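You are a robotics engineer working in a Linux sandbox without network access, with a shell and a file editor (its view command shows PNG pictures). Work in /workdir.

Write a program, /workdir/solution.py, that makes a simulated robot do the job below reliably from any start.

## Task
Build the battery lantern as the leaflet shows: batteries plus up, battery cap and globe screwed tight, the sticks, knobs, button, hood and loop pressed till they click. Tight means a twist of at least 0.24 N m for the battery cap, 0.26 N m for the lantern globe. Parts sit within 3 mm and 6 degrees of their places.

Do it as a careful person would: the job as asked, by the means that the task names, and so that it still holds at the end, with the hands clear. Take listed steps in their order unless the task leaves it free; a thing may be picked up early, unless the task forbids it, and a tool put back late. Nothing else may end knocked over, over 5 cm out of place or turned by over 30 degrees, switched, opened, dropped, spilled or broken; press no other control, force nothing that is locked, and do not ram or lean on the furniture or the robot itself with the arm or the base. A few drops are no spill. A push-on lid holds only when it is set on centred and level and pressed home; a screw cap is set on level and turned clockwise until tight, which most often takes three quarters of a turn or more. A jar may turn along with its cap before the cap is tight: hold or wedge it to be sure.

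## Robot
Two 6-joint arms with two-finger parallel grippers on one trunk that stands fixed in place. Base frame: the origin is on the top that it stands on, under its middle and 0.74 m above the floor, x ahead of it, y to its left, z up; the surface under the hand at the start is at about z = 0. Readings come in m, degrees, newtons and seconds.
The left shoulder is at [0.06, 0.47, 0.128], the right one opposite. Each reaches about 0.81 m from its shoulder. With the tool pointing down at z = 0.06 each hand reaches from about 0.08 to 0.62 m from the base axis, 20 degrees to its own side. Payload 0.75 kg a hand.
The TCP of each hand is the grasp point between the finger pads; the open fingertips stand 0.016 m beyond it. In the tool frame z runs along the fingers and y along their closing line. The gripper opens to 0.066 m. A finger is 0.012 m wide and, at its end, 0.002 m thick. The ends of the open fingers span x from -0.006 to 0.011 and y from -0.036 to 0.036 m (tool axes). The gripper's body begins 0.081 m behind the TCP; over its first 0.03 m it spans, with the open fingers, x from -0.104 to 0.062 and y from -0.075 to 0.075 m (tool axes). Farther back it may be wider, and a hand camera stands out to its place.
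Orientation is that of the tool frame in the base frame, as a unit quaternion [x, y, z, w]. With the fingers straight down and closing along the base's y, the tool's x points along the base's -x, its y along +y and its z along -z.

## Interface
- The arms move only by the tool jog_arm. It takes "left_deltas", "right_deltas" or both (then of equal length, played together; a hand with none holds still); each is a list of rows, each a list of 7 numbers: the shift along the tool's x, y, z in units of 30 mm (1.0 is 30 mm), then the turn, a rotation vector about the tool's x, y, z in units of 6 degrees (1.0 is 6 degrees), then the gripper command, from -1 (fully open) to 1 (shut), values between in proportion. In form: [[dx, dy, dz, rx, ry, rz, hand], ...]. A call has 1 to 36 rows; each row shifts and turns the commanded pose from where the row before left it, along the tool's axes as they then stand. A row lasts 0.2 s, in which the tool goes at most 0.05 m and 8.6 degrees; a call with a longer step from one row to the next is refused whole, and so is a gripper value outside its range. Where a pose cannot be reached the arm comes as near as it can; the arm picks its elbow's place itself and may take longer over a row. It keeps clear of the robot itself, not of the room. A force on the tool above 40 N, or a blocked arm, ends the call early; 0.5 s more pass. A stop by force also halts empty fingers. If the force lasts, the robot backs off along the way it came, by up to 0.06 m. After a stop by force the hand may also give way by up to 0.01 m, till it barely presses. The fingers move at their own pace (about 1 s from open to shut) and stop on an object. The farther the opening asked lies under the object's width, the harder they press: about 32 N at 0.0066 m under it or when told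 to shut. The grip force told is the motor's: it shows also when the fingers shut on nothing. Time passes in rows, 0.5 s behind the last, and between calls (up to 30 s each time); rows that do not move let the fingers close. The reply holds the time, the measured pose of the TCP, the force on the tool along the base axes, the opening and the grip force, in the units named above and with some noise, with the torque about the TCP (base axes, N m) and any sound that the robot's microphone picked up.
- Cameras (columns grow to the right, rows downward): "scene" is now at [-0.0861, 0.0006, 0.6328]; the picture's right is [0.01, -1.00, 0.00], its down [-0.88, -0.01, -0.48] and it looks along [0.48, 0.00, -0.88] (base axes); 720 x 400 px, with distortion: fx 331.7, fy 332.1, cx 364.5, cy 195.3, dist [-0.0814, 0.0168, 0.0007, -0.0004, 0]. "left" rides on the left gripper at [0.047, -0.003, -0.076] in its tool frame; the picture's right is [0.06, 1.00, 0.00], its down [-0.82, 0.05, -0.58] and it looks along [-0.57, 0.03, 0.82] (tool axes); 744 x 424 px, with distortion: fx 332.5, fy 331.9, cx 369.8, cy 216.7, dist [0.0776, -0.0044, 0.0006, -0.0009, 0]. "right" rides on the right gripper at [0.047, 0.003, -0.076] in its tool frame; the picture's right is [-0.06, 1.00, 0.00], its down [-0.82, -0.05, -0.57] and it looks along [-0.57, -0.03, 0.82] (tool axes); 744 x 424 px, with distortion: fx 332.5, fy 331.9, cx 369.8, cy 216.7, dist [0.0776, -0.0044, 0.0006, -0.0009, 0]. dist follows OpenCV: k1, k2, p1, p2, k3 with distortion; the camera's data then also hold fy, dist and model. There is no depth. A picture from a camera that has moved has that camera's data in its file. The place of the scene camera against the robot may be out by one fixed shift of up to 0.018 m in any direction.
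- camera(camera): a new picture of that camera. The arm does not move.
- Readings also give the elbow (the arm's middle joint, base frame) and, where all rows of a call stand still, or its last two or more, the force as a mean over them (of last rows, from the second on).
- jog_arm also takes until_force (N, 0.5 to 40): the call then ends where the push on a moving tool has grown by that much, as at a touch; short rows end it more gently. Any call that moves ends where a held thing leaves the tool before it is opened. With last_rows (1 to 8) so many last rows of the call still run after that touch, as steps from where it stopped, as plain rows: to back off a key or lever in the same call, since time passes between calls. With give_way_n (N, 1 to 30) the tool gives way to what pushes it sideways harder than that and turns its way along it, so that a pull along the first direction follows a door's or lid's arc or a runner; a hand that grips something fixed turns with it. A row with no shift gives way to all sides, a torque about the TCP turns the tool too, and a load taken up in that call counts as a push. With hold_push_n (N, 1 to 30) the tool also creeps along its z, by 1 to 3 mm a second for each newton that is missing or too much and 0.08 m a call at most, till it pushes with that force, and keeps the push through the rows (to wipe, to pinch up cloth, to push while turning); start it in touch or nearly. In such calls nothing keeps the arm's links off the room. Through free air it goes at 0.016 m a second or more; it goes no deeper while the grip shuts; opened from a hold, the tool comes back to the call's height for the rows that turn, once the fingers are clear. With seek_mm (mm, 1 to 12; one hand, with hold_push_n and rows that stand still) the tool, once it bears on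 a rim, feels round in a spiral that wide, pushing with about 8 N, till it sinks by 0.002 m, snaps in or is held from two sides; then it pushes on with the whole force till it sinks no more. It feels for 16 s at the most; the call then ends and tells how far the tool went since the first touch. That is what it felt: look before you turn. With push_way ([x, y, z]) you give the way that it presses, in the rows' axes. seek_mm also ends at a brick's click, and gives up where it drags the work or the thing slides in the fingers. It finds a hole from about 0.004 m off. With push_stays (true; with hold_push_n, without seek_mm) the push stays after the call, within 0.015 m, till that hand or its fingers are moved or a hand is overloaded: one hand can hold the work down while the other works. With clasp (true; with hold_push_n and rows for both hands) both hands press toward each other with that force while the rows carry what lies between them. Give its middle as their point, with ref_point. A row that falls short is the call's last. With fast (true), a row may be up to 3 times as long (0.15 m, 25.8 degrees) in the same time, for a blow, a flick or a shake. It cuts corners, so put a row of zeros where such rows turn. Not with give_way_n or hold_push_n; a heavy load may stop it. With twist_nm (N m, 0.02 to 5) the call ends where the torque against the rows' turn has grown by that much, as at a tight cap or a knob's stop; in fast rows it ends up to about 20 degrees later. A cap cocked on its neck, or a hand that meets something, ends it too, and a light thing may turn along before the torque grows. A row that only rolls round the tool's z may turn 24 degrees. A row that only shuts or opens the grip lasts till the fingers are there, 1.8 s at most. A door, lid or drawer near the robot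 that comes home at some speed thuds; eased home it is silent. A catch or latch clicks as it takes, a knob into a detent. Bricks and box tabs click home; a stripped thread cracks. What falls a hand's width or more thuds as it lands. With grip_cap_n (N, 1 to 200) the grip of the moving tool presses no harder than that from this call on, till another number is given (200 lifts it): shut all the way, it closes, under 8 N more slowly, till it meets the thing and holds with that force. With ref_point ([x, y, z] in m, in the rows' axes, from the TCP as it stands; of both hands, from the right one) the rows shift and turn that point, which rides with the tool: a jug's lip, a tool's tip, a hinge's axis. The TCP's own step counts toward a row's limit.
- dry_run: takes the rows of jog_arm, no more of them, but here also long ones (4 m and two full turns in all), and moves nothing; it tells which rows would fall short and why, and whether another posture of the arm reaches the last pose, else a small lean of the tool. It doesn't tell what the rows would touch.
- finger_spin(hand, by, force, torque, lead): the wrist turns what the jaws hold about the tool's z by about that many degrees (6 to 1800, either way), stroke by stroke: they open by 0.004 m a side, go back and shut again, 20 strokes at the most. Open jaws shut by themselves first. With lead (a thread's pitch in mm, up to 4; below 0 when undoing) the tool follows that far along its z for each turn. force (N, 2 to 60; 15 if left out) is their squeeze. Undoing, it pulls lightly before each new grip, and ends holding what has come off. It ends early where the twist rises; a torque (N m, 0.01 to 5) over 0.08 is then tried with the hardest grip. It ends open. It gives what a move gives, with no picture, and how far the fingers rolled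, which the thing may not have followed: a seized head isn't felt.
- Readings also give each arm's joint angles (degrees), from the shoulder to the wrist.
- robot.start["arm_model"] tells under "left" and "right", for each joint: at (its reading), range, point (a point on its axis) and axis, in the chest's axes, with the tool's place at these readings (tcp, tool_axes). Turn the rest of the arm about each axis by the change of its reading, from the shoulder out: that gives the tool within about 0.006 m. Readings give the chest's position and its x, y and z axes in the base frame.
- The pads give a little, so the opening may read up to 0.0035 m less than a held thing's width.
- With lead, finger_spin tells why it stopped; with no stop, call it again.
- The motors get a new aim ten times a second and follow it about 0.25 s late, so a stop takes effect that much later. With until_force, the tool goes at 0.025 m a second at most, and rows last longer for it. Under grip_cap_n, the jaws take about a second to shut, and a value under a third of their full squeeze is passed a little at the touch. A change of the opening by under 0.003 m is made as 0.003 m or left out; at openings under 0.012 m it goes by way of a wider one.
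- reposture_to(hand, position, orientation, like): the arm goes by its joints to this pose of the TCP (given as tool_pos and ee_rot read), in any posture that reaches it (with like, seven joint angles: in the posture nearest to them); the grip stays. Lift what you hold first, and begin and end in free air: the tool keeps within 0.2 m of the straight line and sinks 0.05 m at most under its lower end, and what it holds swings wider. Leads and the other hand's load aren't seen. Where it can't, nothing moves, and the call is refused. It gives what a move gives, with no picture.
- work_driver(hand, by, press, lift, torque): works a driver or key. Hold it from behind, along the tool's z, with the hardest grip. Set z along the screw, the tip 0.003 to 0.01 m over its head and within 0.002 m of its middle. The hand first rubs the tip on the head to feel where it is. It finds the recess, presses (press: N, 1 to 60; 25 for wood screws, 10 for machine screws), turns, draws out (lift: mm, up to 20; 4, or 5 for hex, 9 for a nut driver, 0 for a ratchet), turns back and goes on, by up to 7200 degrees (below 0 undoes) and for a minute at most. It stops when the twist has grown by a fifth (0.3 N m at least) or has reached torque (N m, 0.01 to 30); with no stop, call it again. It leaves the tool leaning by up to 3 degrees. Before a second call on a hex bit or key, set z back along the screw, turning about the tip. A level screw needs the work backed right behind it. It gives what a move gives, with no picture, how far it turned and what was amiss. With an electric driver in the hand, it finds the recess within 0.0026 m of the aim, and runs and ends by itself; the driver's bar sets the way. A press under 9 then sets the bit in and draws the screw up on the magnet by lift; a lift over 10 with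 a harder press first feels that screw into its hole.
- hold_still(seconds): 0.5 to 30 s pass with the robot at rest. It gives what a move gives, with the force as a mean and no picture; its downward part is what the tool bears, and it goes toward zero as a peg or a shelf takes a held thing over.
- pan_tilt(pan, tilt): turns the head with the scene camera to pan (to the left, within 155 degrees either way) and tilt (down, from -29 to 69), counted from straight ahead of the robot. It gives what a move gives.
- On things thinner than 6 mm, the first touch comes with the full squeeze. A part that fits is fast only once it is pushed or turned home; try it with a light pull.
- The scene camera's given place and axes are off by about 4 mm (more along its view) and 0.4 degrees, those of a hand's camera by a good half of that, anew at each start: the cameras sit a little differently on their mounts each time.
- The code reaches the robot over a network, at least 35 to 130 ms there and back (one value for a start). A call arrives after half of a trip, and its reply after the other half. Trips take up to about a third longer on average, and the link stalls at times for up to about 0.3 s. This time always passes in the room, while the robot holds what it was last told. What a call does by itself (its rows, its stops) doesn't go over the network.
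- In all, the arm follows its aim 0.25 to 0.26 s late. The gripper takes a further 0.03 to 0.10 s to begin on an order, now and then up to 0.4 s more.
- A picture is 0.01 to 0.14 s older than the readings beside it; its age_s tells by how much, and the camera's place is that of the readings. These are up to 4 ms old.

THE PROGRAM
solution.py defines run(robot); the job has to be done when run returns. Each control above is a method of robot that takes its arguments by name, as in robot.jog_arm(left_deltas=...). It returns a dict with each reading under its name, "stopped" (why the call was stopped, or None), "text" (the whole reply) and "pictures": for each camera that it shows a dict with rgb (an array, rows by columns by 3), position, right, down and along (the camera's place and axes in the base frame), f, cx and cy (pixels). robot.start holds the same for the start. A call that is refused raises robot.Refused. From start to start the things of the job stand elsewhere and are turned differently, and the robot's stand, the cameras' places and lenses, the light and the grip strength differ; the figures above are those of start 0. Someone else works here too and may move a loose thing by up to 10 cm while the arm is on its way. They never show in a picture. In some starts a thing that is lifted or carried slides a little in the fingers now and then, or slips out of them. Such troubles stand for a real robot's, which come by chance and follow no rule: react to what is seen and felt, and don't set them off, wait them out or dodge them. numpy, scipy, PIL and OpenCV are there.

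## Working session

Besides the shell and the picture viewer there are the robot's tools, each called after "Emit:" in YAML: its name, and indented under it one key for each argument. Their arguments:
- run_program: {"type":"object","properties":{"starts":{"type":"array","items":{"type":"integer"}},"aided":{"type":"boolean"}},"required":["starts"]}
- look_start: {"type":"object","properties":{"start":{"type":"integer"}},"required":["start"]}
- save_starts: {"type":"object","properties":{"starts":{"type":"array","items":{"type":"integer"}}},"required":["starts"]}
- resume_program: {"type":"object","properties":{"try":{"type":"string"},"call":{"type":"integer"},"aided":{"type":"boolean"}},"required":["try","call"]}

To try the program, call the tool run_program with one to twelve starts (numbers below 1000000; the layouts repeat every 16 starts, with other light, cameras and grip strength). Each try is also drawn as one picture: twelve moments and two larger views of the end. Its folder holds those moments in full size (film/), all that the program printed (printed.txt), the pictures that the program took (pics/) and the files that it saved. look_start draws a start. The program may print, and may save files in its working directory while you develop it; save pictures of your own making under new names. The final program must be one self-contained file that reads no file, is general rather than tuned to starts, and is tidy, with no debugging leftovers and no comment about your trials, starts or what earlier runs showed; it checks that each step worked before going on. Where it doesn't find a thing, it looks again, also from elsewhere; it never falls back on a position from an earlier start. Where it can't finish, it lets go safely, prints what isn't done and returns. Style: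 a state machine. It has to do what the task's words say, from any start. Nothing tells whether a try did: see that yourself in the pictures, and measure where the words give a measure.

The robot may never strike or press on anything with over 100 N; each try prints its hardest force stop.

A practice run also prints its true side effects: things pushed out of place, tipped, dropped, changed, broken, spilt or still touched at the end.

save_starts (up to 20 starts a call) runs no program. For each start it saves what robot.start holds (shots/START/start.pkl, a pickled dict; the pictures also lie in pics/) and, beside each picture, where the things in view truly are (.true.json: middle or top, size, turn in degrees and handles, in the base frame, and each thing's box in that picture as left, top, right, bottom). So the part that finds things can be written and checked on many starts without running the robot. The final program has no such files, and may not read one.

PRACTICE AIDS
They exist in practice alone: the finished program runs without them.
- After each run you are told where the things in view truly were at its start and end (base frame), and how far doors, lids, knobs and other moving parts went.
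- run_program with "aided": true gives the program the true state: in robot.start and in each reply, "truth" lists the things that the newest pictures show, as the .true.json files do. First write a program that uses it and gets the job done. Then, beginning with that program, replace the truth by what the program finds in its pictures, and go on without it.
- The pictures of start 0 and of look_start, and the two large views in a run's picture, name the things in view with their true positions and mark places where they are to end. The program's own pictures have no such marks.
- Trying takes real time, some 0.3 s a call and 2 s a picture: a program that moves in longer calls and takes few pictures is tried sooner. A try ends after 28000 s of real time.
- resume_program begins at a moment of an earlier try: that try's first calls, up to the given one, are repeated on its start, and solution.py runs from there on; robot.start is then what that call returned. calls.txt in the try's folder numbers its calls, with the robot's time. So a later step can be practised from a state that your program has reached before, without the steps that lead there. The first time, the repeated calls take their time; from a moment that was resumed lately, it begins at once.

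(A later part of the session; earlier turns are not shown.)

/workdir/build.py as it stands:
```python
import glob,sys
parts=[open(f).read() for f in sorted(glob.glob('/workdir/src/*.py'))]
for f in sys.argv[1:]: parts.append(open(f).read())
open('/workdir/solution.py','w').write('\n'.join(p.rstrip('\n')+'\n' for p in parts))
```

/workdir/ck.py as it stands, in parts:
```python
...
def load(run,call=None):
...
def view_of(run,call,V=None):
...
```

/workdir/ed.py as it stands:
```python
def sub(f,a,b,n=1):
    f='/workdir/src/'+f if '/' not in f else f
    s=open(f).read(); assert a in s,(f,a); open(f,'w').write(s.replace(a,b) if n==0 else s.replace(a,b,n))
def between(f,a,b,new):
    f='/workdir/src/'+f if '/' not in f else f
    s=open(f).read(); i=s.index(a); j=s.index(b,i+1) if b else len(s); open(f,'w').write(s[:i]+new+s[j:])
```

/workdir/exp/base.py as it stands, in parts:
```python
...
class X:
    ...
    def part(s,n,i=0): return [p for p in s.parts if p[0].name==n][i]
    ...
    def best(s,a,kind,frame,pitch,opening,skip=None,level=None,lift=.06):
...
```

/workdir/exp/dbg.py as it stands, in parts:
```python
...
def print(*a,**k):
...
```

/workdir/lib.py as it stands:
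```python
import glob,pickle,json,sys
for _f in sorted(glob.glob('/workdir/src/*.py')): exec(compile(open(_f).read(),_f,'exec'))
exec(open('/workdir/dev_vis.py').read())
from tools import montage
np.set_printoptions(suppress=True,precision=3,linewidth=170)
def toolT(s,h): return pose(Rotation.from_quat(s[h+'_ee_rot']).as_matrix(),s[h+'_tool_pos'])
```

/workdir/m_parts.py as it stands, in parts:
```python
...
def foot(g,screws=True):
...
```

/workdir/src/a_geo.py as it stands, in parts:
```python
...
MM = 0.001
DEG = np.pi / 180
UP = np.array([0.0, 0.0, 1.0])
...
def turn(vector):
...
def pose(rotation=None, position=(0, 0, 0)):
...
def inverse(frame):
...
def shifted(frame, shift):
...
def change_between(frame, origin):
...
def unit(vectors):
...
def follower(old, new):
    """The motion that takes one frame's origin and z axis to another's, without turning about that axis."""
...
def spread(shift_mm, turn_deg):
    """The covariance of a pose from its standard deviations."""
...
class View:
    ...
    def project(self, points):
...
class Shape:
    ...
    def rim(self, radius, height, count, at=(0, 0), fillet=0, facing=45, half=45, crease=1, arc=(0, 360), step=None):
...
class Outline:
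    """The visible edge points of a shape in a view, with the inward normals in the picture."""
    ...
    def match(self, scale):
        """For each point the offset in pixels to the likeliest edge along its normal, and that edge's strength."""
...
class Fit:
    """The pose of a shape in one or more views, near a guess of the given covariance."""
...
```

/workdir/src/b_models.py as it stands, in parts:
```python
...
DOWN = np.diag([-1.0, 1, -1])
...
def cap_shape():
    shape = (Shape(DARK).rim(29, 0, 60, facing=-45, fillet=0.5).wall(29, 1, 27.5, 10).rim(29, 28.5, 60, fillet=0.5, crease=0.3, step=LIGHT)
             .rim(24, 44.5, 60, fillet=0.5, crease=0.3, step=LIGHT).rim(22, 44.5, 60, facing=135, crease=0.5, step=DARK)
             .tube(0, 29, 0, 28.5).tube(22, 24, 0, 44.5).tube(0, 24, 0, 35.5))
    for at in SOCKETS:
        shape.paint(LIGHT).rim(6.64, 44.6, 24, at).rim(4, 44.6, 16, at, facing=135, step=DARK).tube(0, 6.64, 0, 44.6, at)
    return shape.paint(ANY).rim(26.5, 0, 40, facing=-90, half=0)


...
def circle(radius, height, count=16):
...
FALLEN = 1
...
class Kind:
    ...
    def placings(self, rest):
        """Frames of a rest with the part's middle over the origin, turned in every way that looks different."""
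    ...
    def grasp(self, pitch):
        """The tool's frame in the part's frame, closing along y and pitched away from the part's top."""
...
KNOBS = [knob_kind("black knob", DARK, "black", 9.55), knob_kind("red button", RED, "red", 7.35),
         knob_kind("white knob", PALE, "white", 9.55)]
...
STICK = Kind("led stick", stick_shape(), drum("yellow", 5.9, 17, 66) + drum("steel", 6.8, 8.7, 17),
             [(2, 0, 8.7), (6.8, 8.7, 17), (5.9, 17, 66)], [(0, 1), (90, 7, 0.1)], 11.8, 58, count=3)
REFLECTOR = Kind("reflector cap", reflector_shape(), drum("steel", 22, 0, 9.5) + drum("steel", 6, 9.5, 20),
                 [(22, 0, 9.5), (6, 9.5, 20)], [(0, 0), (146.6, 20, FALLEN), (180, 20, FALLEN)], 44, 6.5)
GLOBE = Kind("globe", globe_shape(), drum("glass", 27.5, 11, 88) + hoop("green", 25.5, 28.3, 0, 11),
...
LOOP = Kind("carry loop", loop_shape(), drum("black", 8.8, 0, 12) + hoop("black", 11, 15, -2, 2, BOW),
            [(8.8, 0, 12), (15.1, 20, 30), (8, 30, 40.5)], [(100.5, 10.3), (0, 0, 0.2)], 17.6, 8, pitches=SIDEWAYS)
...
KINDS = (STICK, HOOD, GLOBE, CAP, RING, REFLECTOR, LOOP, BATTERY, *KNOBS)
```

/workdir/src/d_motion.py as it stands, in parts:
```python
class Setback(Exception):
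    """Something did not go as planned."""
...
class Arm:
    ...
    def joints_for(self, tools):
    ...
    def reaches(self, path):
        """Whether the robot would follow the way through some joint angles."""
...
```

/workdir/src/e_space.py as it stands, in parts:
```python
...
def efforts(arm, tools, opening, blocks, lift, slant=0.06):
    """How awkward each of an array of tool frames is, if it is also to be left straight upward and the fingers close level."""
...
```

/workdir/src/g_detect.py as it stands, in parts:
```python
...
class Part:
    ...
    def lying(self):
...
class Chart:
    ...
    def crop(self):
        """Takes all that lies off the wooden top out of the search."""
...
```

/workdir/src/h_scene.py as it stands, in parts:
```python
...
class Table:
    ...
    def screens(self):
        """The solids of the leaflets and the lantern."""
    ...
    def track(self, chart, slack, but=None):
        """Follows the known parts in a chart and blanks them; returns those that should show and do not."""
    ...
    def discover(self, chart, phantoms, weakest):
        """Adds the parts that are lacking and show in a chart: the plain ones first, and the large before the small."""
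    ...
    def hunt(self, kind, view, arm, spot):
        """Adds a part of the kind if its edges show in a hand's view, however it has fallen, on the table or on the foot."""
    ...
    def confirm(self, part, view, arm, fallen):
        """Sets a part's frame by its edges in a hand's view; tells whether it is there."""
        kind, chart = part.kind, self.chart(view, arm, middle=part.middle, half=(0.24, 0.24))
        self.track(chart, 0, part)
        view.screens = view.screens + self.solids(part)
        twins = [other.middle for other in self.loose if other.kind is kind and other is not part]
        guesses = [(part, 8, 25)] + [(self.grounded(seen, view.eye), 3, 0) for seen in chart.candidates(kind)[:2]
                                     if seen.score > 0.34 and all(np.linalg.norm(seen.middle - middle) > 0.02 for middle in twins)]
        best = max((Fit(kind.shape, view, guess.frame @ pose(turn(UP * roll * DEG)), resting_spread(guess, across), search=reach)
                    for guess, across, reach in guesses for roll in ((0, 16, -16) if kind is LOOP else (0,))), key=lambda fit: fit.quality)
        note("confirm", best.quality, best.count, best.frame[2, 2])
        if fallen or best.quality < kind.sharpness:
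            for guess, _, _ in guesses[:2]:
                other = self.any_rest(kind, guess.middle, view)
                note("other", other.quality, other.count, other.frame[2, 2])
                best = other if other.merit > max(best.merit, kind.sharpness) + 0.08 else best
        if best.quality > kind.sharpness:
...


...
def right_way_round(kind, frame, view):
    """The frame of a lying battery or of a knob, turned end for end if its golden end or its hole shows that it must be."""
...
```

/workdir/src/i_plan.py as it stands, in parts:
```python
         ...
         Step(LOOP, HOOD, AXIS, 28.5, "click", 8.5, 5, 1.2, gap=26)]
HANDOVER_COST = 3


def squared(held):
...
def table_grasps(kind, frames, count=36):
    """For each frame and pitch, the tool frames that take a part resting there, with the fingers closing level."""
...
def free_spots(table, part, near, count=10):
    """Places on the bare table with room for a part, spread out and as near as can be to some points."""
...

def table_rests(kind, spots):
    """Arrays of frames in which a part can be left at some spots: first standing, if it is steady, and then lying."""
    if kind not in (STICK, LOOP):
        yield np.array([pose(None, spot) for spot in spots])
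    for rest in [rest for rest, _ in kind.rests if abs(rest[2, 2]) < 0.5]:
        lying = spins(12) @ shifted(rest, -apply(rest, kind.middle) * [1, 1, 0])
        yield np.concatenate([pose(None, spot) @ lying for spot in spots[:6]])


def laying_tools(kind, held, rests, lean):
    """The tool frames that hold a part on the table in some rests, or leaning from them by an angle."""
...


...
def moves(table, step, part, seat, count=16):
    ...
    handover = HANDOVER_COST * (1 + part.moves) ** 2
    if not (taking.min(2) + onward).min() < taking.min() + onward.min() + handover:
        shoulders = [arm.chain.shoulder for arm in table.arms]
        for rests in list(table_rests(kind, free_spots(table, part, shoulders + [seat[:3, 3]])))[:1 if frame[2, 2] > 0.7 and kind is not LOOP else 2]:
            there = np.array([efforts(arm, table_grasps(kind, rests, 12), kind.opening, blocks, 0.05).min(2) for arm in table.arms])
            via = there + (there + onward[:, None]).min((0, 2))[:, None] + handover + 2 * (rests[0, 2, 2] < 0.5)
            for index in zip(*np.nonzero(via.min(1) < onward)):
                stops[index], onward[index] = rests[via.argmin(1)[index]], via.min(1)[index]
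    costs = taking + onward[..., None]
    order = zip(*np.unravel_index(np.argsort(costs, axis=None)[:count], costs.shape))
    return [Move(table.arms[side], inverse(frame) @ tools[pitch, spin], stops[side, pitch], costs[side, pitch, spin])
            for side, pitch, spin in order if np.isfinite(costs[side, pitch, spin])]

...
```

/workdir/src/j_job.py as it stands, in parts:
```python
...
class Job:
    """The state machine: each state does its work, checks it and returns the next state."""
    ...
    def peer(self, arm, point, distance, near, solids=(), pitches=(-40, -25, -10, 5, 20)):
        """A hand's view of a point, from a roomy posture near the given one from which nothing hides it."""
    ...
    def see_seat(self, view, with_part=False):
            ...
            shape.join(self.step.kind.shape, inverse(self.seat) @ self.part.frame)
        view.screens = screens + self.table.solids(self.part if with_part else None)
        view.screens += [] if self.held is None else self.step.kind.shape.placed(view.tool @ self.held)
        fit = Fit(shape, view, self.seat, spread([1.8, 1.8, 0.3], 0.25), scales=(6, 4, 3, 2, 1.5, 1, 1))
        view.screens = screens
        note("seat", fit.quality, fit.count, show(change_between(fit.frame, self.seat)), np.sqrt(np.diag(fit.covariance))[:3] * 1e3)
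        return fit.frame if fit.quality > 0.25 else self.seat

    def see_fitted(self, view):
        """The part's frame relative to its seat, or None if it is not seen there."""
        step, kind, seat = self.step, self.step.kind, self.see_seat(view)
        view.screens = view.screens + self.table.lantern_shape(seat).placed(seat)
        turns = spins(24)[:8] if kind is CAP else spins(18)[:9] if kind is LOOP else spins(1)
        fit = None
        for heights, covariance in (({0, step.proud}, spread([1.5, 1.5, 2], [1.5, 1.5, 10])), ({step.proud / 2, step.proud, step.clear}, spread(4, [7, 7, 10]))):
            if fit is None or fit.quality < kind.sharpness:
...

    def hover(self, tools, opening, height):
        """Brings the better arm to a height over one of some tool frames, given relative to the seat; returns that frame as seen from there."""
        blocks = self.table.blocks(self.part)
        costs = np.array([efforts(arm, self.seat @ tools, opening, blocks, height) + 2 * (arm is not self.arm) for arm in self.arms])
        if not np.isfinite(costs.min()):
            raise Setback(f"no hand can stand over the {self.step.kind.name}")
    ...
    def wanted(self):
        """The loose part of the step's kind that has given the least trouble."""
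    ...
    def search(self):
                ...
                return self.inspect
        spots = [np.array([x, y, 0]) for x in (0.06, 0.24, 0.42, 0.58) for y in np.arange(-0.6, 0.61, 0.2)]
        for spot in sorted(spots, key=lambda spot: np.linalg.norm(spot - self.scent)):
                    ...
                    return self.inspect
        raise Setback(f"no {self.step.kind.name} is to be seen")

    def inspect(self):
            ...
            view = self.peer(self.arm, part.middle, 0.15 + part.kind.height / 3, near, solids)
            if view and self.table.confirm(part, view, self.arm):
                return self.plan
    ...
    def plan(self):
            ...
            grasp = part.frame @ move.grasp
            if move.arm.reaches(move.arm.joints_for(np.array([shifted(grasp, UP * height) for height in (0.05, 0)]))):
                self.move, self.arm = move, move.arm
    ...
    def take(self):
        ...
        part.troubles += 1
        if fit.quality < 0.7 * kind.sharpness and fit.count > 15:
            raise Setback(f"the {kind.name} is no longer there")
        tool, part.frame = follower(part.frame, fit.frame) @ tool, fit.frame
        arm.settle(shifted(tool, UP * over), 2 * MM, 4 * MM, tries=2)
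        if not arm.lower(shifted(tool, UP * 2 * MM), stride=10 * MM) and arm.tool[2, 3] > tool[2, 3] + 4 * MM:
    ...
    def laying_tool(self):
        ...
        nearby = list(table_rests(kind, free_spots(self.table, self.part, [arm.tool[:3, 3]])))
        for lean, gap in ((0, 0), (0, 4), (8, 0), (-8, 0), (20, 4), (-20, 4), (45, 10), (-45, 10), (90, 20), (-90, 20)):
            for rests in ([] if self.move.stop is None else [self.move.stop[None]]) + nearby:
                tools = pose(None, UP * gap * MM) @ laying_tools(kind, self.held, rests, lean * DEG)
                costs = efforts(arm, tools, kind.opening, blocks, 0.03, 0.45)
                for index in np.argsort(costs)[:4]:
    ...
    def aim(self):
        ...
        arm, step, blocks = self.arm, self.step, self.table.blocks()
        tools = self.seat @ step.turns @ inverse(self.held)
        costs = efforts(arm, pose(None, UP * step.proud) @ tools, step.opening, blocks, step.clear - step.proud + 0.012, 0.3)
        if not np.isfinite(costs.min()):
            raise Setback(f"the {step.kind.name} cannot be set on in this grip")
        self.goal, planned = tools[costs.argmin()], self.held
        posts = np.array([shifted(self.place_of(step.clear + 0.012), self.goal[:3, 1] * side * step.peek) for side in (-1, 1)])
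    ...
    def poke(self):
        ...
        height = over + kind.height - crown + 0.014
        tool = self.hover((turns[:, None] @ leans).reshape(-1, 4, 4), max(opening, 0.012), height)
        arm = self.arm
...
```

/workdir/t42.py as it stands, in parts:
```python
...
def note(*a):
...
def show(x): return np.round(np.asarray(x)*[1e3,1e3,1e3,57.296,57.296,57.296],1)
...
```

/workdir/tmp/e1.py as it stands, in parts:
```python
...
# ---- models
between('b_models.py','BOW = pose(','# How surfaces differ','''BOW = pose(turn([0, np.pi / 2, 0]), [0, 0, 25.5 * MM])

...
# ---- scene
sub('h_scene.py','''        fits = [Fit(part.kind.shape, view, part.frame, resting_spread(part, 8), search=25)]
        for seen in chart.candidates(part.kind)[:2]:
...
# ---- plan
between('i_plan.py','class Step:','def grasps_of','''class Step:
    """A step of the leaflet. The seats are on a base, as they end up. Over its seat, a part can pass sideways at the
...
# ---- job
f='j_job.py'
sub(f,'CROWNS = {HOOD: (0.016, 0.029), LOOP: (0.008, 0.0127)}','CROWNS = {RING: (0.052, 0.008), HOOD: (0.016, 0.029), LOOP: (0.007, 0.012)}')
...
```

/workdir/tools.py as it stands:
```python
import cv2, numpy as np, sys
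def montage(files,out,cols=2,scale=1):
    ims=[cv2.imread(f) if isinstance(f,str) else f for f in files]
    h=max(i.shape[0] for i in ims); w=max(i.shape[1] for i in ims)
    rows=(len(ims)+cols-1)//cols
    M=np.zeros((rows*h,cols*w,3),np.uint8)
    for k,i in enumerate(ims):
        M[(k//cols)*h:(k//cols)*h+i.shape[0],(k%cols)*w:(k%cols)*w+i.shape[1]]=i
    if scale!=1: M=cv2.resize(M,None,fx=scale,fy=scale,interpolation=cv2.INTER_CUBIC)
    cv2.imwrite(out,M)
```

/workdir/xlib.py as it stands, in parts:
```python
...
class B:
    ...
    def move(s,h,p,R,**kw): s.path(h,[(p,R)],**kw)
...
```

```bash
cd /workdir && sed -n 1,40p dev_vis.py; cat > t54.py <<'EOF'
import lib,t46,time
from t46 import *
K={k.name:k for k in KINDS}; ims=[]
for r,c,name in (('0',148,'reflector cap'),('0',151,'reflector cap'),('2',253,'reflector cap'),('0',120,'battery cap'),('3',120,'battery cap'),('3',123,'battery cap')):
    r='032_start'+r; D=pickle.load(open(f'runs/{r}/drops.pkl','rb')); job,V=load(r); tr=[d for d in D if d[0]==c][0][2]; kind=K[name]
    v=view_of(r,c,V); p=np.array(tr[0]['centre']); F=pose(None,p*[1,1,0])@kind.rests[-1][0]
    f=Fit(kind.shape,v,F,spread([8,8,3],[.4,.4,20]),search=20); print(f.quality,f.count,f.frame[:3,3],np.arccos(unit(v.eye-p)[2])/DEG)
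    o=Outline(kind.shape,v,f.frame); off,st=o.match(1); m=v.project(p); h=75; S=3
    im=cv2.getRectSubPix(v.image.astype(np.uint8),(2*h,2*h),tuple(map(float,m)))[...,::-1]
    im=cv2.resize((255*(im/255.)**0.6).astype(np.uint8),None,fx=S,fy=S,interpolation=cv2.INTER_CUBIC)
    for q,a,s in zip(o.pixels,off,st): cv2.circle(im,tuple((((q-m+h))*S-0.5).round().astype(int).tolist()),1,(0,255,0) if abs(a)<1 and s>.5 else (0,0,255),-1)
    ims.append(im)
montage(ims,'tmp/m.png',3,1.0)
EOF
python t54.py
```

```text
def overlay(shape,view,T,sc=3,box=None,flip=True,more=(),pad=12,gamma=0.6):
    uv=Outline(shape,view,T).pixels
    if box is None:
        q=np.vstack([uv]+[Outline(a,view,b).pixels for a,b in more])
        if not len(q): q=np.array([[20,20],[700,400]])
        box=[max(0,int(q[:,0].min())-pad),max(0,int(q[:,1].min())-pad),int(q[:,0].max())+pad,int(q[:,1].max())+pad]
    im=(255*(view.image[box[1]:box[3],box[0]:box[2],::-1]/255.)**gamma).astype(np.uint8)
    if sc>20: sc=sc/max(im.shape[:2])
    im=cv2.resize(im,None,fx=sc,fy=sc,interpolation=cv2.INTER_CUBIC)
    for q,c in [(uv,(255,0,255))]+[(Outline(a,view,b).pixels,(255,255,0)) for a,b in more]:
        for p in (q-box[:2]+0.5)*sc-0.5: cv2.circle(im,(int(p[0]*16),int(p[1]*16)),18,c,-1,cv2.LINE_AA,4)
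    return np.ascontiguousarray(im[::-1,::-1]) if flip else im
def calib(build,G,free,groups,poses,cov,scales=(3,2,2,1.5,1,1,1),gsd=2.0,T0s=None,quiet=False):
    """joint fit of geometry (mm) and poses; groups = list of view lists that share a pose"""
    G=dict(G); G0=dict(G); poses=list(poses); T0s=T0s or list(poses); L=np.linalg.inv(cov); m=len(free)
    groups=[g if isinstance(g,list) else [g] for g in groups]
    for sg in scales:
        sh=build(G); alt=[build({**G,k:G[k]+0.01}) for k in free]; A=np.eye(m)/gsd**2; b=-np.array([G[k]-G0[k] for k in free])/gsd**2; keep=[]; res=[]
        for g,T,T0 in zip(groups,poses,T0s):
            Jp=[];Jg=[];W=[];O=[]
            for v in g:
                o=Outline(sh,v,T)
                if not len(o.index): continue
                off,w=o.match(sg); eye=apply(inverse(T),v.eye); Jp.append(o.slopes(T))
                Jg.append(np.array([((v.project(apply(T,a.outline(eye)[0][o.index]))-o.pixels)*o.normals).sum(1)/0.01 for a in alt]).T)
                W.append(o.weights*w/(1+(off/(0.5*sg))**2)); O.append(off); res.append((o.weights*w*(abs(off)<1)).sum()/o.weights.sum())
            Jp,Jg,ww,off=np.vstack(Jp),np.vstack(Jg),np.concatenate(W),np.concatenate(O)
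            Hp=np.linalg.inv(Jp.T@(Jp*ww[:,None])+L); Hpg=Jp.T@(Jg*ww[:,None]); bp=Jp.T@(ww*off)-L@change_between(T,T0)
            A+=Jg.T@(Jg*ww[:,None])-Hpg.T@Hp@Hpg; b+=Jg.T@(ww*off)-Hpg.T@Hp@bp; keep.append((Hp,Hpg,bp))
        dg=np.linalg.solve(A,b)
        for k,d in zip(free,dg): G[k]+=d
        poses=[nudged(T,Hp@(bp-Hpg@dg)) for T,(Hp,Hpg,bp) in zip(poses,keep)]
    sdv=np.sqrt(np.diag(np.linalg.inv(A)))
    if not quiet: print(', '.join(f'{k}={G[k]:.2f}({s:.2f})' for k,s in zip(free,sdv)),'q',np.round(res,2) if len(res)<12 else np.round(np.percentile(res,[0,25,50,100]),2))
    return G,poses
def show(x): return np.round(np.asarray(x)*[1e3,1e3,1e3,57.296,57.296,57.296],2)
0.6739130434782609 92 [ 0.315 -0.199  0.017] 16.514774164790204
0.7634408602150538 93 [ 0.314 -0.201  0.02 ] 17.27555654769509
0.7608695652173914 92 [ 0.388 -0.442  0.018] 17.552435818399655
0.6381538675929145 139 [ 0.239 -0.222  0.045] 15.453564715624333
0.6267555265223727 141 [0.35  0.083 0.046] 19.67548799363747
0.6971264830061368 140 [0.35  0.083 0.046] 16.851294708879465
```

View /workdir/tmp/m.png

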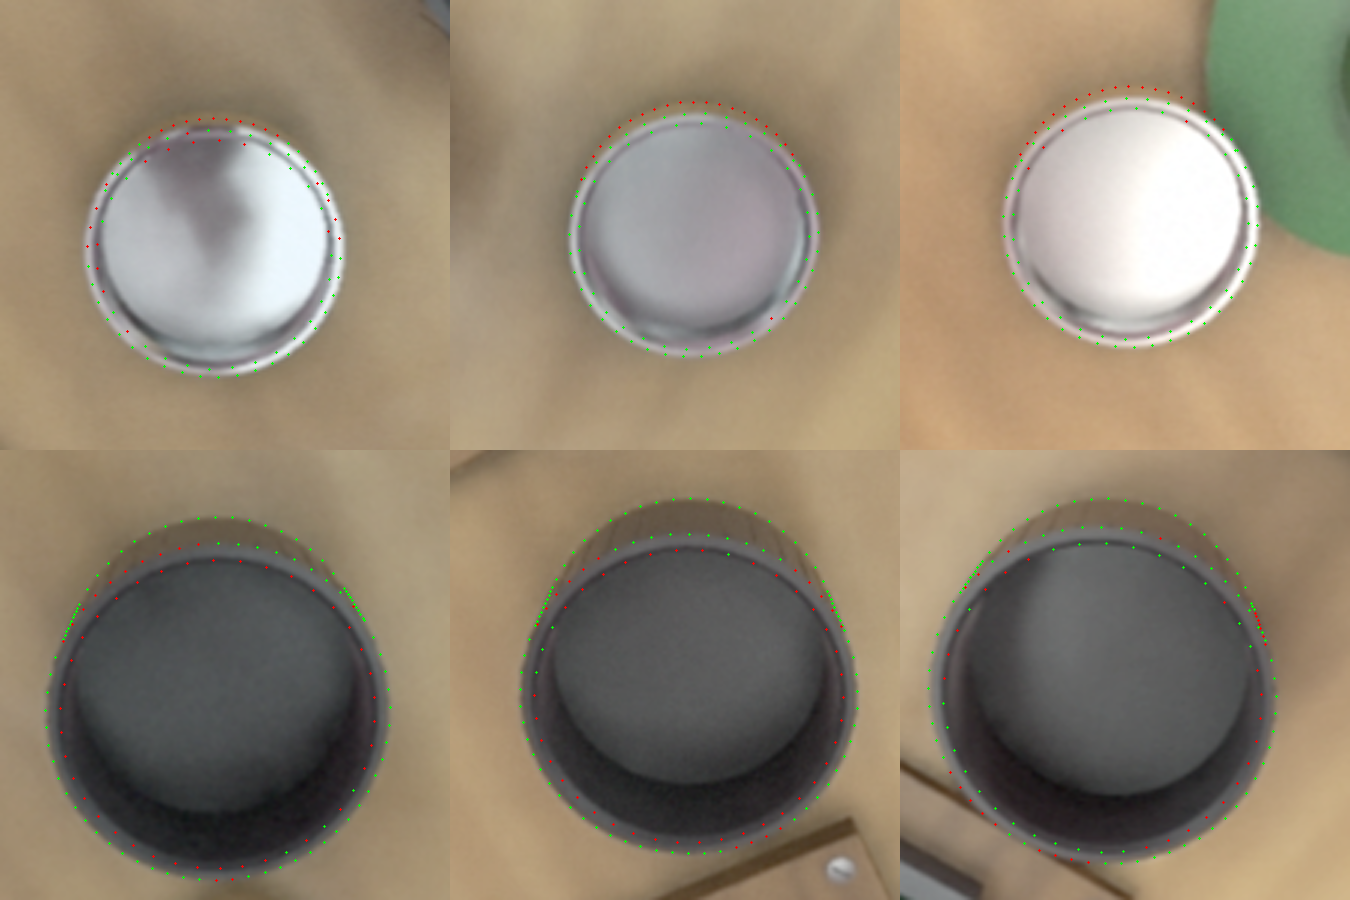

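```bash
cd /workdir && python - <<'EOF'
from ed import *
sub('b_models.py','(146.6, 20, FALLEN), ','')
sub('b_models.py','rim(26.5, 0, 40, facing=-90','rim(27.1, 0, 40, facing=-90')
between('i_plan.py','def table_rests(','def laying_tools(','''def table_rests(kind, spots):
    """Arrays of frames in which a part can be left at some spots: first standing, if it is steady, and then lying."""
    if kind not in (STICK, LOOP):
        yield np.array([pose(None, spot) for spot in spots])
    for rest in [rest for rest, _ in kind.rests if abs(rest[2, 2]) < 0.25]:
        yield np.concatenate([pose(None, spot) @ kind.placings(rest) for spot in spots[:6]])


''')
between('i_plan.py','    if not (taking.min(2) + onward).min() <','    costs = taking + onward','''    if not (taking.min(2) + onward).min() < taking.min() + onward.min() + handover:
        spots = free_spots(table, part, [arm.chain.shoulder for arm in table.arms] + [seat[:3, 3]])
        for rests in list(table_rests(kind, spots))[:1 if frame[2, 2] > 0.7 and kind is not LOOP else 2]:
            there = np.array([efforts(arm, table_grasps(kind, rests, 12), kind.opening, blocks, 0.05).min(2) for arm in table.arms])
            via = there + (there + onward[:, None]).min((0, 2))[:, None] + handover + 2 * (rests[0, 2, 2] < 0.5)
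            for index in zip(*np.nonzero(via.min(1) < onward)):
                stops[index], onward[index] = rests[via.argmin(1)[index]], via.min(1)[index]
        for index in zip(*np.nonzero(np.isinf(onward) & (frame[2, 2] < 0.7))):
            stops[index], onward[index] = pose(None, spots[0]), handover + TIPPING_COST * abs(kind.pitches[index[1]])
''')
sub('i_plan.py','HANDOVER_COST = 3\n','HANDOVER_COST = 3\nTIPPING_COST = 30\n')
sub('i_plan.py','''    costs = taking + onward[..., None]
''','''    costs = taking + onward[..., None] + np.random.default_rng(part.troubles).random(taking.shape) * 2 * max(part.troubles - 1, 0)
''')
sub('j_job.py','''        for lean, gap in ((0, 0), (0, 4), (8, 0), (-8, 0), (20, 4), (-20, 4), (45, 10), (-45, 10), (90, 20), (-90, 20)):
            for rests in ([] if self.move.stop is None else [self.move.stop[None]]) + nearby:
                tools = pose(None, UP * gap * MM) @ laying_tools(kind, self.held, rests, lean * DEG)
''','''        for lean, gap in ((0, 0), (0, 4), (8, 0), (20, 4), (45, 10), (55, 10), (45, 25), (55, 25), (90, 20)):
            for rests in ([] if self.move.stop is None else [self.move.stop[None]]) + nearby:
                tools = pose(None, UP * gap * MM) @ np.vstack([laying_tools(kind, self.held, rests, way * DEG) for way in {lean, -lean}])
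''')
sub('j_job.py','''            if view and self.table.confirm(part, view, self.arm):''','''            if view and self.table.confirm(part, view, self.arm, fallen=self.setbacks > 0 or part.moves > 0):''')
sub('j_job.py','''        if fit.quality < 0.7 * kind.sharpness and fit.count > 15:
            raise Setback(f"the {kind.name} is no longer there")
        tool, part.frame = follower(part.frame, fit.frame) @ tool, fit.frame
''','''        if fit.quality < kind.sharpness - 0.17 and fit.count > 15:
            raise Setback(f"the {kind.name} is no longer there")
        tool, part.frame = follower(part.frame, fit.frame) @ tool, right_way_round(kind, fit.frame, view) if kind in KNOBS else fit.frame
        if part.frame[:3, 2] @ fit.frame[:3, 2] < 0:
            return self.plan
''')
between('j_job.py','''        spots = [np.array([x, y, 0]) for x in (0.06''','''        raise Setback(f"no {self.step.kind.name} is to be seen")''','''        spots = [np.array([x, y, 0]) for x in (0.06, 0.22, 0.38, 0.54) for y in np.linspace(-0.5, 0.5, 6)] + [table.foot[:3, 3]]
        for spot in [self.scent] + sorted(spots, key=lambda spot: np.linalg.norm(spot - self.scent)):
            self.arm = min(self.arms, key=lambda arm: np.linalg.norm(arm.chain.shoulder - spot))
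            near = self.arm.joints_for(pose(DOWN, [0.3, spot[1], 0.2])) + [0, 0, 0, 0, 0, (0, 1.5, -1.5)[self.setbacks % 3]]
            view = self.peer(self.arm, spot, 0.28, near, table.screens())
            if view:
                chart = table.chart(view, self.arm, middle=spot, half=(0.3, 0.3))
                chart.crop()
                table.track(chart, np.inf)
                table.discover(chart, [part for part in table.phantoms if part.troubles > 1], 0.5)
                if not self.wanted():
                    table.hunt(self.step.kind, view, self.arm, spot)
                if self.wanted():
                    return self.inspect
''')
sub('j_job.py','''        view.screens = screens
        note("seat", fit.quality, fit.count, show(change_between(fit.frame, self.seat)), np.sqrt(np.diag(fit.covariance))[:3] * 1e3)
        return fit.frame if fit.quality > 0.25 else self.seat
''','''        note("seat", fit.quality, fit.count, show(change_between(fit.frame, self.seat)), np.sqrt(np.diag(fit.covariance))[:3] * 1e3)
        if fit.quality < 0.34 and fit.count > 100:
            moved = Fit(shape, view, self.seat, spread([12, 12, 2], [2, 2, 6]), search=70, scales=(8, 8, 6, 5, 4, 3, 2, 1.5, 1, 1))
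            note("moved", moved.quality, moved.count, show(change_between(moved.frame, self.seat)))
            if moved.quality > max(0.34, fit.quality + 0.12):
                self.table.foot, self.seat = moved.frame @ inverse(self.seat) @ self.table.foot, moved.frame
                raise Setback("the lantern has moved")
        view.screens = screens
        return fit.frame if fit.quality > 0.25 else self.seat
''')
sub('j_job.py','''            if move.arm.reaches(move.arm.joints_for(np.array([shifted(grasp, UP * height) for height in (0.05, 0)]))):''',
'''            inward = unit((move.arm.chain.shoulder - grasp[:3, 3]) * [1, 1, 0])
            if move.arm.reaches(move.arm.joints_for(np.array([shifted(grasp, shift) for shift in (UP * 0.05, 0, (inward - UP) * 5 * MM)]))):''')
EOF
grep -n "short\|out of reach" runs/031_start56/log.txt | cut -c1-260 | head -20
```

```text
112:   >> 114 jog_arm left hand out of reach, approached as far as the arm can: row 1 (row 1: the arm would meet the robot's body; short by 0.006 m and 0.0 degrees)
114:   >> 115 jog_arm left hand out of reach, approached as far as the arm can: row 1 (row 1: the arm would meet the robot's body; short by 0.014 m and 1.0 degrees)
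116:   >> 116 jog_arm left hand out of reach, approached as far as the arm can: row 1 (row 1: the arm would meet the robot's body; short by 0.014 m and 1.0 degrees)
118:   >> 117 jog_arm left hand out of reach, approached as far as the arm can: row 1 (row 1: the arm would meet the robot's body; short by 0.014 m and 1.0 degrees)
130:   >> 130 jog_arm left hand out of reach, approached as far as the arm can: row 1 (row 1: the arm would meet the robot's body; short by 0.012 m and 1.0 degrees)
132:   >> 131 jog_arm left hand out of reach, approached as far as the arm can: row 1 (row 1: the arm would meet the robot's body; short by 0.014 m and 1.0 degrees)
134:   >> 132 jog_arm left hand out of reach, approached as far as the arm can: row 1 (row 1: the arm would meet the robot's body; short by 0.015 m and 1.0 degrees)
136:   >> 133 jog_arm left hand out of reach, approached as far as the arm can: row 1 (row 1: the arm would meet the robot's body; short by 0.015 m and 1.0 degrees)
146:   >> 144 jog_arm left hand out of reach, approached as far as the arm can: row 1 (row 1: the arm would meet the robot's body; short by 0.003 m and 0.0 degrees)
147:   >> 145 jog_arm left hand out of reach, approached as far as the arm can: row 1 (row 1: the arm would meet the robot's body; short by 0.004 m and 2.0 degrees)
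150:   >> 147 jog_arm left hand out of reach, approached as far as the arm can: row 1 (row 1: the arm would meet the robot's body; short by 0.005 m and 1.0 degrees)
151:   >> 148 jog_arm left hand out of reach, approached as far as the arm can: row 1 (row 1: the arm would meet the robot's body; short by 0.005 m and 1.0 degrees)
152:   >> 149 jog_arm left hand out of reach, approached as far as the arm can: row 1 (row 1: the arm would meet the robot's body; short by 0.014 m and 1.0 degrees)
154:   >> 150 jog_arm left hand out of reach, approached as far as the arm can: row 1 (row 1: the arm would meet the robot's body; short by 0.014 m and 1.0 degrees)
156:   >> 151 jog_arm left hand out of reach, approached as far as the arm can: row 1 (row 1: the arm would meet the robot's body; short by 0.013 m and 1.0 degrees)
164:   >> 160 dry_run left hand would fall short: row 2 (row 2: the arm would meet the robot's body; short by 0.011 m and 0.0 degrees; no clear posture reaches the last pose from here; it does with the tool turned by [-9.0, 12.0, 1.0] degrees about the base ax
757:!! Setback in poke: the way leads out of reach
```

```bash
cd /workdir && python - <<'EOF'
from ed import *
sub('j_job.py','(UP * 0.05, 0, (inward - UP) * 5 * MM)','(UP * 0.05, 0, inward * 8 * MM - UP * 5 * MM)')
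sub('j_job.py','''                if not self.wanted():
                    table.hunt(''','''                if self.setbacks and not self.wanted():
                    table.hunt(''')
sub('h_scene.py','if fallen or best.quality < kind.sharpness:','if fallen or best.quality < kind.sharpness + 0.07:')
sub('j_job.py','''    def hover(self, tools, opening, height):
        """Brings the better arm to a height over one of some tool frames, given relative to the seat; returns that frame as seen from there."""
        blocks = self.table.blocks(self.part)
        costs = np.array([efforts(arm, self.seat @ tools, opening, blocks, height) + 2 * (arm is not self.arm) for arm in self.arms])
''','''    def hover(self, tools, opening, height, twist=0):
        """Brings the better arm to a height over one of some tool frames, given relative to the seat, from which it can also
        twist about the seat; returns that frame as seen from there."""
        blocks, ends = self.table.blocks(self.part), np.array([self.seat @ pose(turn(UP * angle)) @ tools for angle in (0, twist)])
        costs = np.array([efforts(arm, ends, opening, blocks, height).max(0) + 2 * (arm is not self.arm) for arm in self.arms])
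''')
sub('j_job.py','max(opening, 0.012), height)','max(opening, 0.012), height, -yaw * (kind is LOOP))')
sub('j_job.py','''        tools = self.seat @ step.turns @ inverse(self.held)
        costs = efforts(arm, pose(None, UP * step.proud) @ tools, step.opening, blocks, step.clear - step.proud + 0.012, 0.3)
        if not np.isfinite(costs.min()):
            raise Setback(f"the {step.kind.name} cannot be set on in this grip")
''','''        for leans in ((0,), (-3, 3)):
            tools = np.vstack([self.seat @ step.turns @ pose(turn(self.held[1, :3] * lean * DEG)) @ inverse(self.held) for lean in leans])
            costs = efforts(arm, pose(None, UP * step.proud) @ tools, step.opening, blocks, step.clear - step.proud + 0.012, 0.3)
            if np.isfinite(costs.min()):
                break
        else:
            raise Setback(f"the {step.kind.name} cannot be set on in this grip")
''')
EOF
for s in 0 1 2 3; do tail -1 runs/032_start$s/calls.txt; tail -1 runs/032_start$s/log.txt; done
cat > exp/x5.py <<'EOF'
RESUME=[('032_start0',333),('032_start1',368),('032_start2',491),('032_start3',497)]
STOP=lambda job,state: job.setbacks>6
_restore=restore
def restore(*a):
    job,st=_restore(*a); job.part=None; job.table.phantoms=[]; job.resume=job.survey; return job,job.choose
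_choose=Job.choose
def choose(self):
    r=_choose(self); self.setbacks=1; return r
Job.choose=choose
EOF
python build.py exp/dbg.py exp/x5.py
```

```text
333 484.2 s camera
333 t=484 cpu=64 survey hood
368 582.8 s camera
368 t=583 cpu=81 survey black knob
491 695.8 s camera
491 t=696 cpu=89 survey black knob
497 707.0 s camera
497 t=707 cpu=83 survey hood
```

Emit:
resume_program:
  try: "032_start0"
  call: 333

```text
start 0: the program ran to its end; ended at 5300 s after 1901 calls; force stops 0; side effects: none; picture: runs/033_start0/film.png
truly, at the start (base frame, m): battery middle [0.265, 0.136, 0.025], turned -92.0 degrees; battery middle [0.117, 0.061, 0.025], turned 13.0 degrees; battery middle [0.287, 0.203, 0.025], turned -106.0 degrees; seal ring middle [0.407, -0.18, 0.004], turned -34.0 degrees; reflector cap middle [0.273, -0.155, 0.01], turned -167.0 degrees; battery cap middle [0.121, -0.089, 0.023], turned -106.0 degrees; led stick middle [0.407, 0.268, 0.044], turned -90.0 degrees; led stick middle [0.407, 0.22, 0.044], turned -90.0 degrees; led stick middle [0.407, 0.172, 0.044], turned -90.0 degrees; lantern globe middle [0.189, 0.02, 0.028], turned -8.0 degrees; lantern hood middle [0.329, -0.369, 0.019], turned 7.0 degrees; carry loop middle [0.088, 0.31, 0.006], turned 2.0 degrees; black knob middle [0.153, 0.135, 0.008], turned 168.0 degrees; red button middle [0.344, 0.369, 0.008], turned -72.0 degrees; white knob middle [0.334, 0.102, 0.008], turned 27.0 degrees; lantern foot middle [0.315, -0.03, 0.03], turned -90.0 degrees
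truly, at the end (base frame, m): seal ring middle [0.332, -0.03, 0.079], turned -120.0 degrees; reflector cap middle [0.077, 0.021, 0.01], turned -48.0 degrees; battery cap middle [0.331, -0.03, 0.069], turned 165.0 degrees; led stick middle [0.328, -0.042, 0.116], turned -112.0 degrees; led stick middle [0.321, -0.02, 0.116], turned -89.0 degrees; led stick middle [0.345, -0.026, 0.118], turned -102.0 degrees; lantern globe middle [0.189, 0.02, 0.028], turned -8.0 degrees; lantern hood middle [0.371, -0.135, 0.019], turned -11.0 degrees; carry loop middle [0.088, 0.31, 0.006], turned 2.0 degrees; black knob middle [0.275, -0.003, 0.028], turned -44.0 degrees; red button middle [0.275, -0.031, 0.028], turned -111.0 degrees; white knob middle [0.276, -0.059, 0.028], turned 163.0 degrees; lantern foot middle [0.315, -0.03, 0.03], turned -89.0 degrees; led driver middle [0.265, -0.725, 0.009], turned -78.0 degrees; brown kit box left back ear middle [0.338, -0.86, 0.002], turned to 0.0 degrees (shut 90.0, open 0.0); brown kit box left side middle [0.253, -0.859, 0.002], turned to -0.0 degrees (shut 90.0, open 0.0)
truly, parts that move: brown kit box left side turns from 90 (shut) to 0 (open) degrees: -0 at the start, -0 to -0 on the way, -0 at the end; brown kit box left back ear turns from 90 (shut) to 0 (open) degrees: 0 at the start, 0 to 0 on the way, 0 at the end
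Setback in back_off: the black knob does not go in
Setback in aim: the red button cannot be set on in this grip
Setback in plan: no way to take the reflector cap
Setback in plan: no way to take the reflector cap
Setback in aim: the lantern has moved
Setback in plan: no way to take the reflector cap
Setback in plan: no way to take the reflector cap
Setback in plan: no way to take the reflector cap
```

```bash
cd /workdir && wc -l src/* && ls exp && cat exp/dbg.py exp/x4.py exp/x5.py && cat lg.sh
```

```text
   349 src/a_geo.py
   221 src/b_models.py
    63 src/c_arm.py
   210 src/d_motion.py
   138 src/e_space.py
    62 src/f_calibrate.py
   195 src/g_detect.py
   263 src/h_scene.py
   149 src/i_plan.py
   558 src/j_job.py
  2208 total
base.py
dbg.py
e1.py
e2.py
e3.py
e4.py
e5.py
e6.py
e7.py
e8.py
x1.py
x2.py
x3.py
x4.py
x5.py
import pickle,time,sys,types,os
np.set_printoptions(suppress=True,precision=2,linewidth=200)
LOG=open('log.txt','w',buffering=1)
def show(x): return np.round(np.asarray(x)*[1e3,1e3,1e3,57.296,57.296,57.296],1)
def note(*a): print('  ',*[round(float(x),4 if abs(x)<.1 else 2) if isinstance(x,(float,np.floating)) else x for x in a],file=LOG)
NC=[0]; VIEWS=[]
class Spy:
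    def __init__(s,r): s.r=r; s.start=r.start; s.Refused=r.Refused
    def __getattr__(s,n):
        def f(**a):
            r=getattr(s.r,n)(**a); NC[0]+=1
            extra=[l for l in r['text'].split('\n') if l and not l.startswith(('t:','left_','right_','chest','head','stops so','left joints','right joints'))]
            if extra and n!='camera' and (n!='dry_run' or 'short' in r['text']): print('   >>',NC[0],n,' | '.join(extra)[:260],file=LOG)
            return r
        return f
_look=Arm.look
def look(self):
    v=_look(self); VIEWS.append(dict(call=NC[0],side=self.side,frame=v.frame,tool=v.tool,width=self.width)); print('   [pic',NC[0],']',file=LOG); return v
Arm.look=look
_print=print
LOST=[]
def print(*a,**k):
    if 'is to be seen' in str(a): LOST.append(1)
    _print(*a,**k)
    if 'file' not in k: _print('!!',*a,file=LOG)
def dump(job,state):
    t=job.table; P=lambda p:None if p is None else (p.kind.name,p.frame,p.score,p.moves,p.troubles)
    d=dict(state=state.__name__,resume=job.resume.__name__,arms=[{k:v for k,v in a.__dict__.items() if k not in('link','chain')} for a in job.arms],
      table=dict(foot=t.foot,rack=t.rack,leaflets=t.leaflets,clutter=t.clutter),lists={k:[P(p) for p in getattr(t,k)] for k in('loose','fitted','phantoms')},
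      job={k:v for k,v in job.__dict__.items() if k not in('link','arms','table','arm','step','part','move','resume')},clicks=job.link.clicks,arm=job.arms.index(job.arm),
      step=job.step and STEPS.index(job.step),part=P(job.part),pi=t.loose.index(job.part) if job.part in t.loose else None,
      move=job.move and (job.arms.index(job.move.arm),job.move.grasp,job.move.stop,job.move.cost),call=NC[0])
    CK[NC[0]]=pickle.dumps(d); pickle.dump((CK,VIEWS),open('ck.pkl','wb'))
CK={}
def trace(job,state):
    print(f'{NC[0]} t={job.link.state["t"]:.0f} cpu={time.process_time():.0f} {state.__name__} {job.step.kind.name if job.step else ""}',file=LOG); dump(job,state)
    if STOP and STOP(job,state) or LOST: raise SystemExit
STOP=None
def restore(robot,path,call):
    d=pickle.loads(pickle.load(open(path,'rb'))[0][call]); st=pickle.load(open('/workdir/shots/0/start.pkl','rb')); real=robot.start
    robot.start={**st,**{k:v for k,v in real.items() if k!='pictures'}}; job=Job(robot); K={k.name:k for k in KINDS}; NC[0]=call
    def P(p):
        if p is None: return None
        q=Part(K[p[0]],p[1],p[2]); q.moves,q.troubles=p[3:]; return q
    for a,x in zip(job.arms,d['arms']): a.__dict__.update(x)
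    job.table.__dict__.update(d['table']); job.__dict__.update(d['job']); job.link.clicks=d['clicks']
    for k,v in d['lists'].items(): setattr(job.table,k,[P(p) for p in v])
    job.arm=job.arms[d['arm']]; job.step=None if d['step'] is None else STEPS[d['step']]; job.part=P(d['part']) if d['pi'] is None else job.table.loose[d['pi']]
    job.move=d['move'] and Move(job.arms[d['move'][0]],*d['move'][1:]); job.resume=getattr(job,d.get('resume','survey'))
    if job.step and job.held is not None and job.step.kind not in (CAP,LOOP): job.held=squared(job.held)
    return job,getattr(job,d['state'])
def pick(t):
    T=lambda r,c:[float(l.split()[1]) for l in open(f'/workdir/runs/{r}/calls.txt') if l.split()[0]==str(c)][0]
    r,c=min(RESUME,key=lambda x:abs(T(*x)-t)); note('resumed',r,c,T(r,c),t); return f'/workdir/runs/{r}/ck.pkl',c
def run(robot):
    robot=Spy(robot); job,state=(Job(robot),None) if not RESUME else restore(robot,*pick(robot.start['t']))
    try: job.run(state)
    except SystemExit: pass
    except Exception:
        import traceback; traceback.print_exc(file=LOG); _print(traceback.format_exc()[-600:])
RESUME=None
STOP=lambda job,state: job.setbacks>4
RESUME=[('032_start0',333),('032_start1',368),('032_start2',491),('032_start3',497)]
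STOP=lambda job,state: job.setbacks>6
_restore=restore
def restore(*a):
    job,st=_restore(*a); job.part=None; job.table.phantoms=[]; job.resume=job.survey; return job,job.choose
_choose=Job.choose
def choose(self):
    r=_choose(self); self.setbacks=1; return r
Job.choose=choose
#!/bin/bash
# lg.sh RUN [from-pattern]: compact log
cut -c1-170 runs/$1/log.txt | grep -v '\[pic' | grep -v ' survey \| choose \| inspect \| release ' | sed -n "/${2:-.}/,\$p"
```

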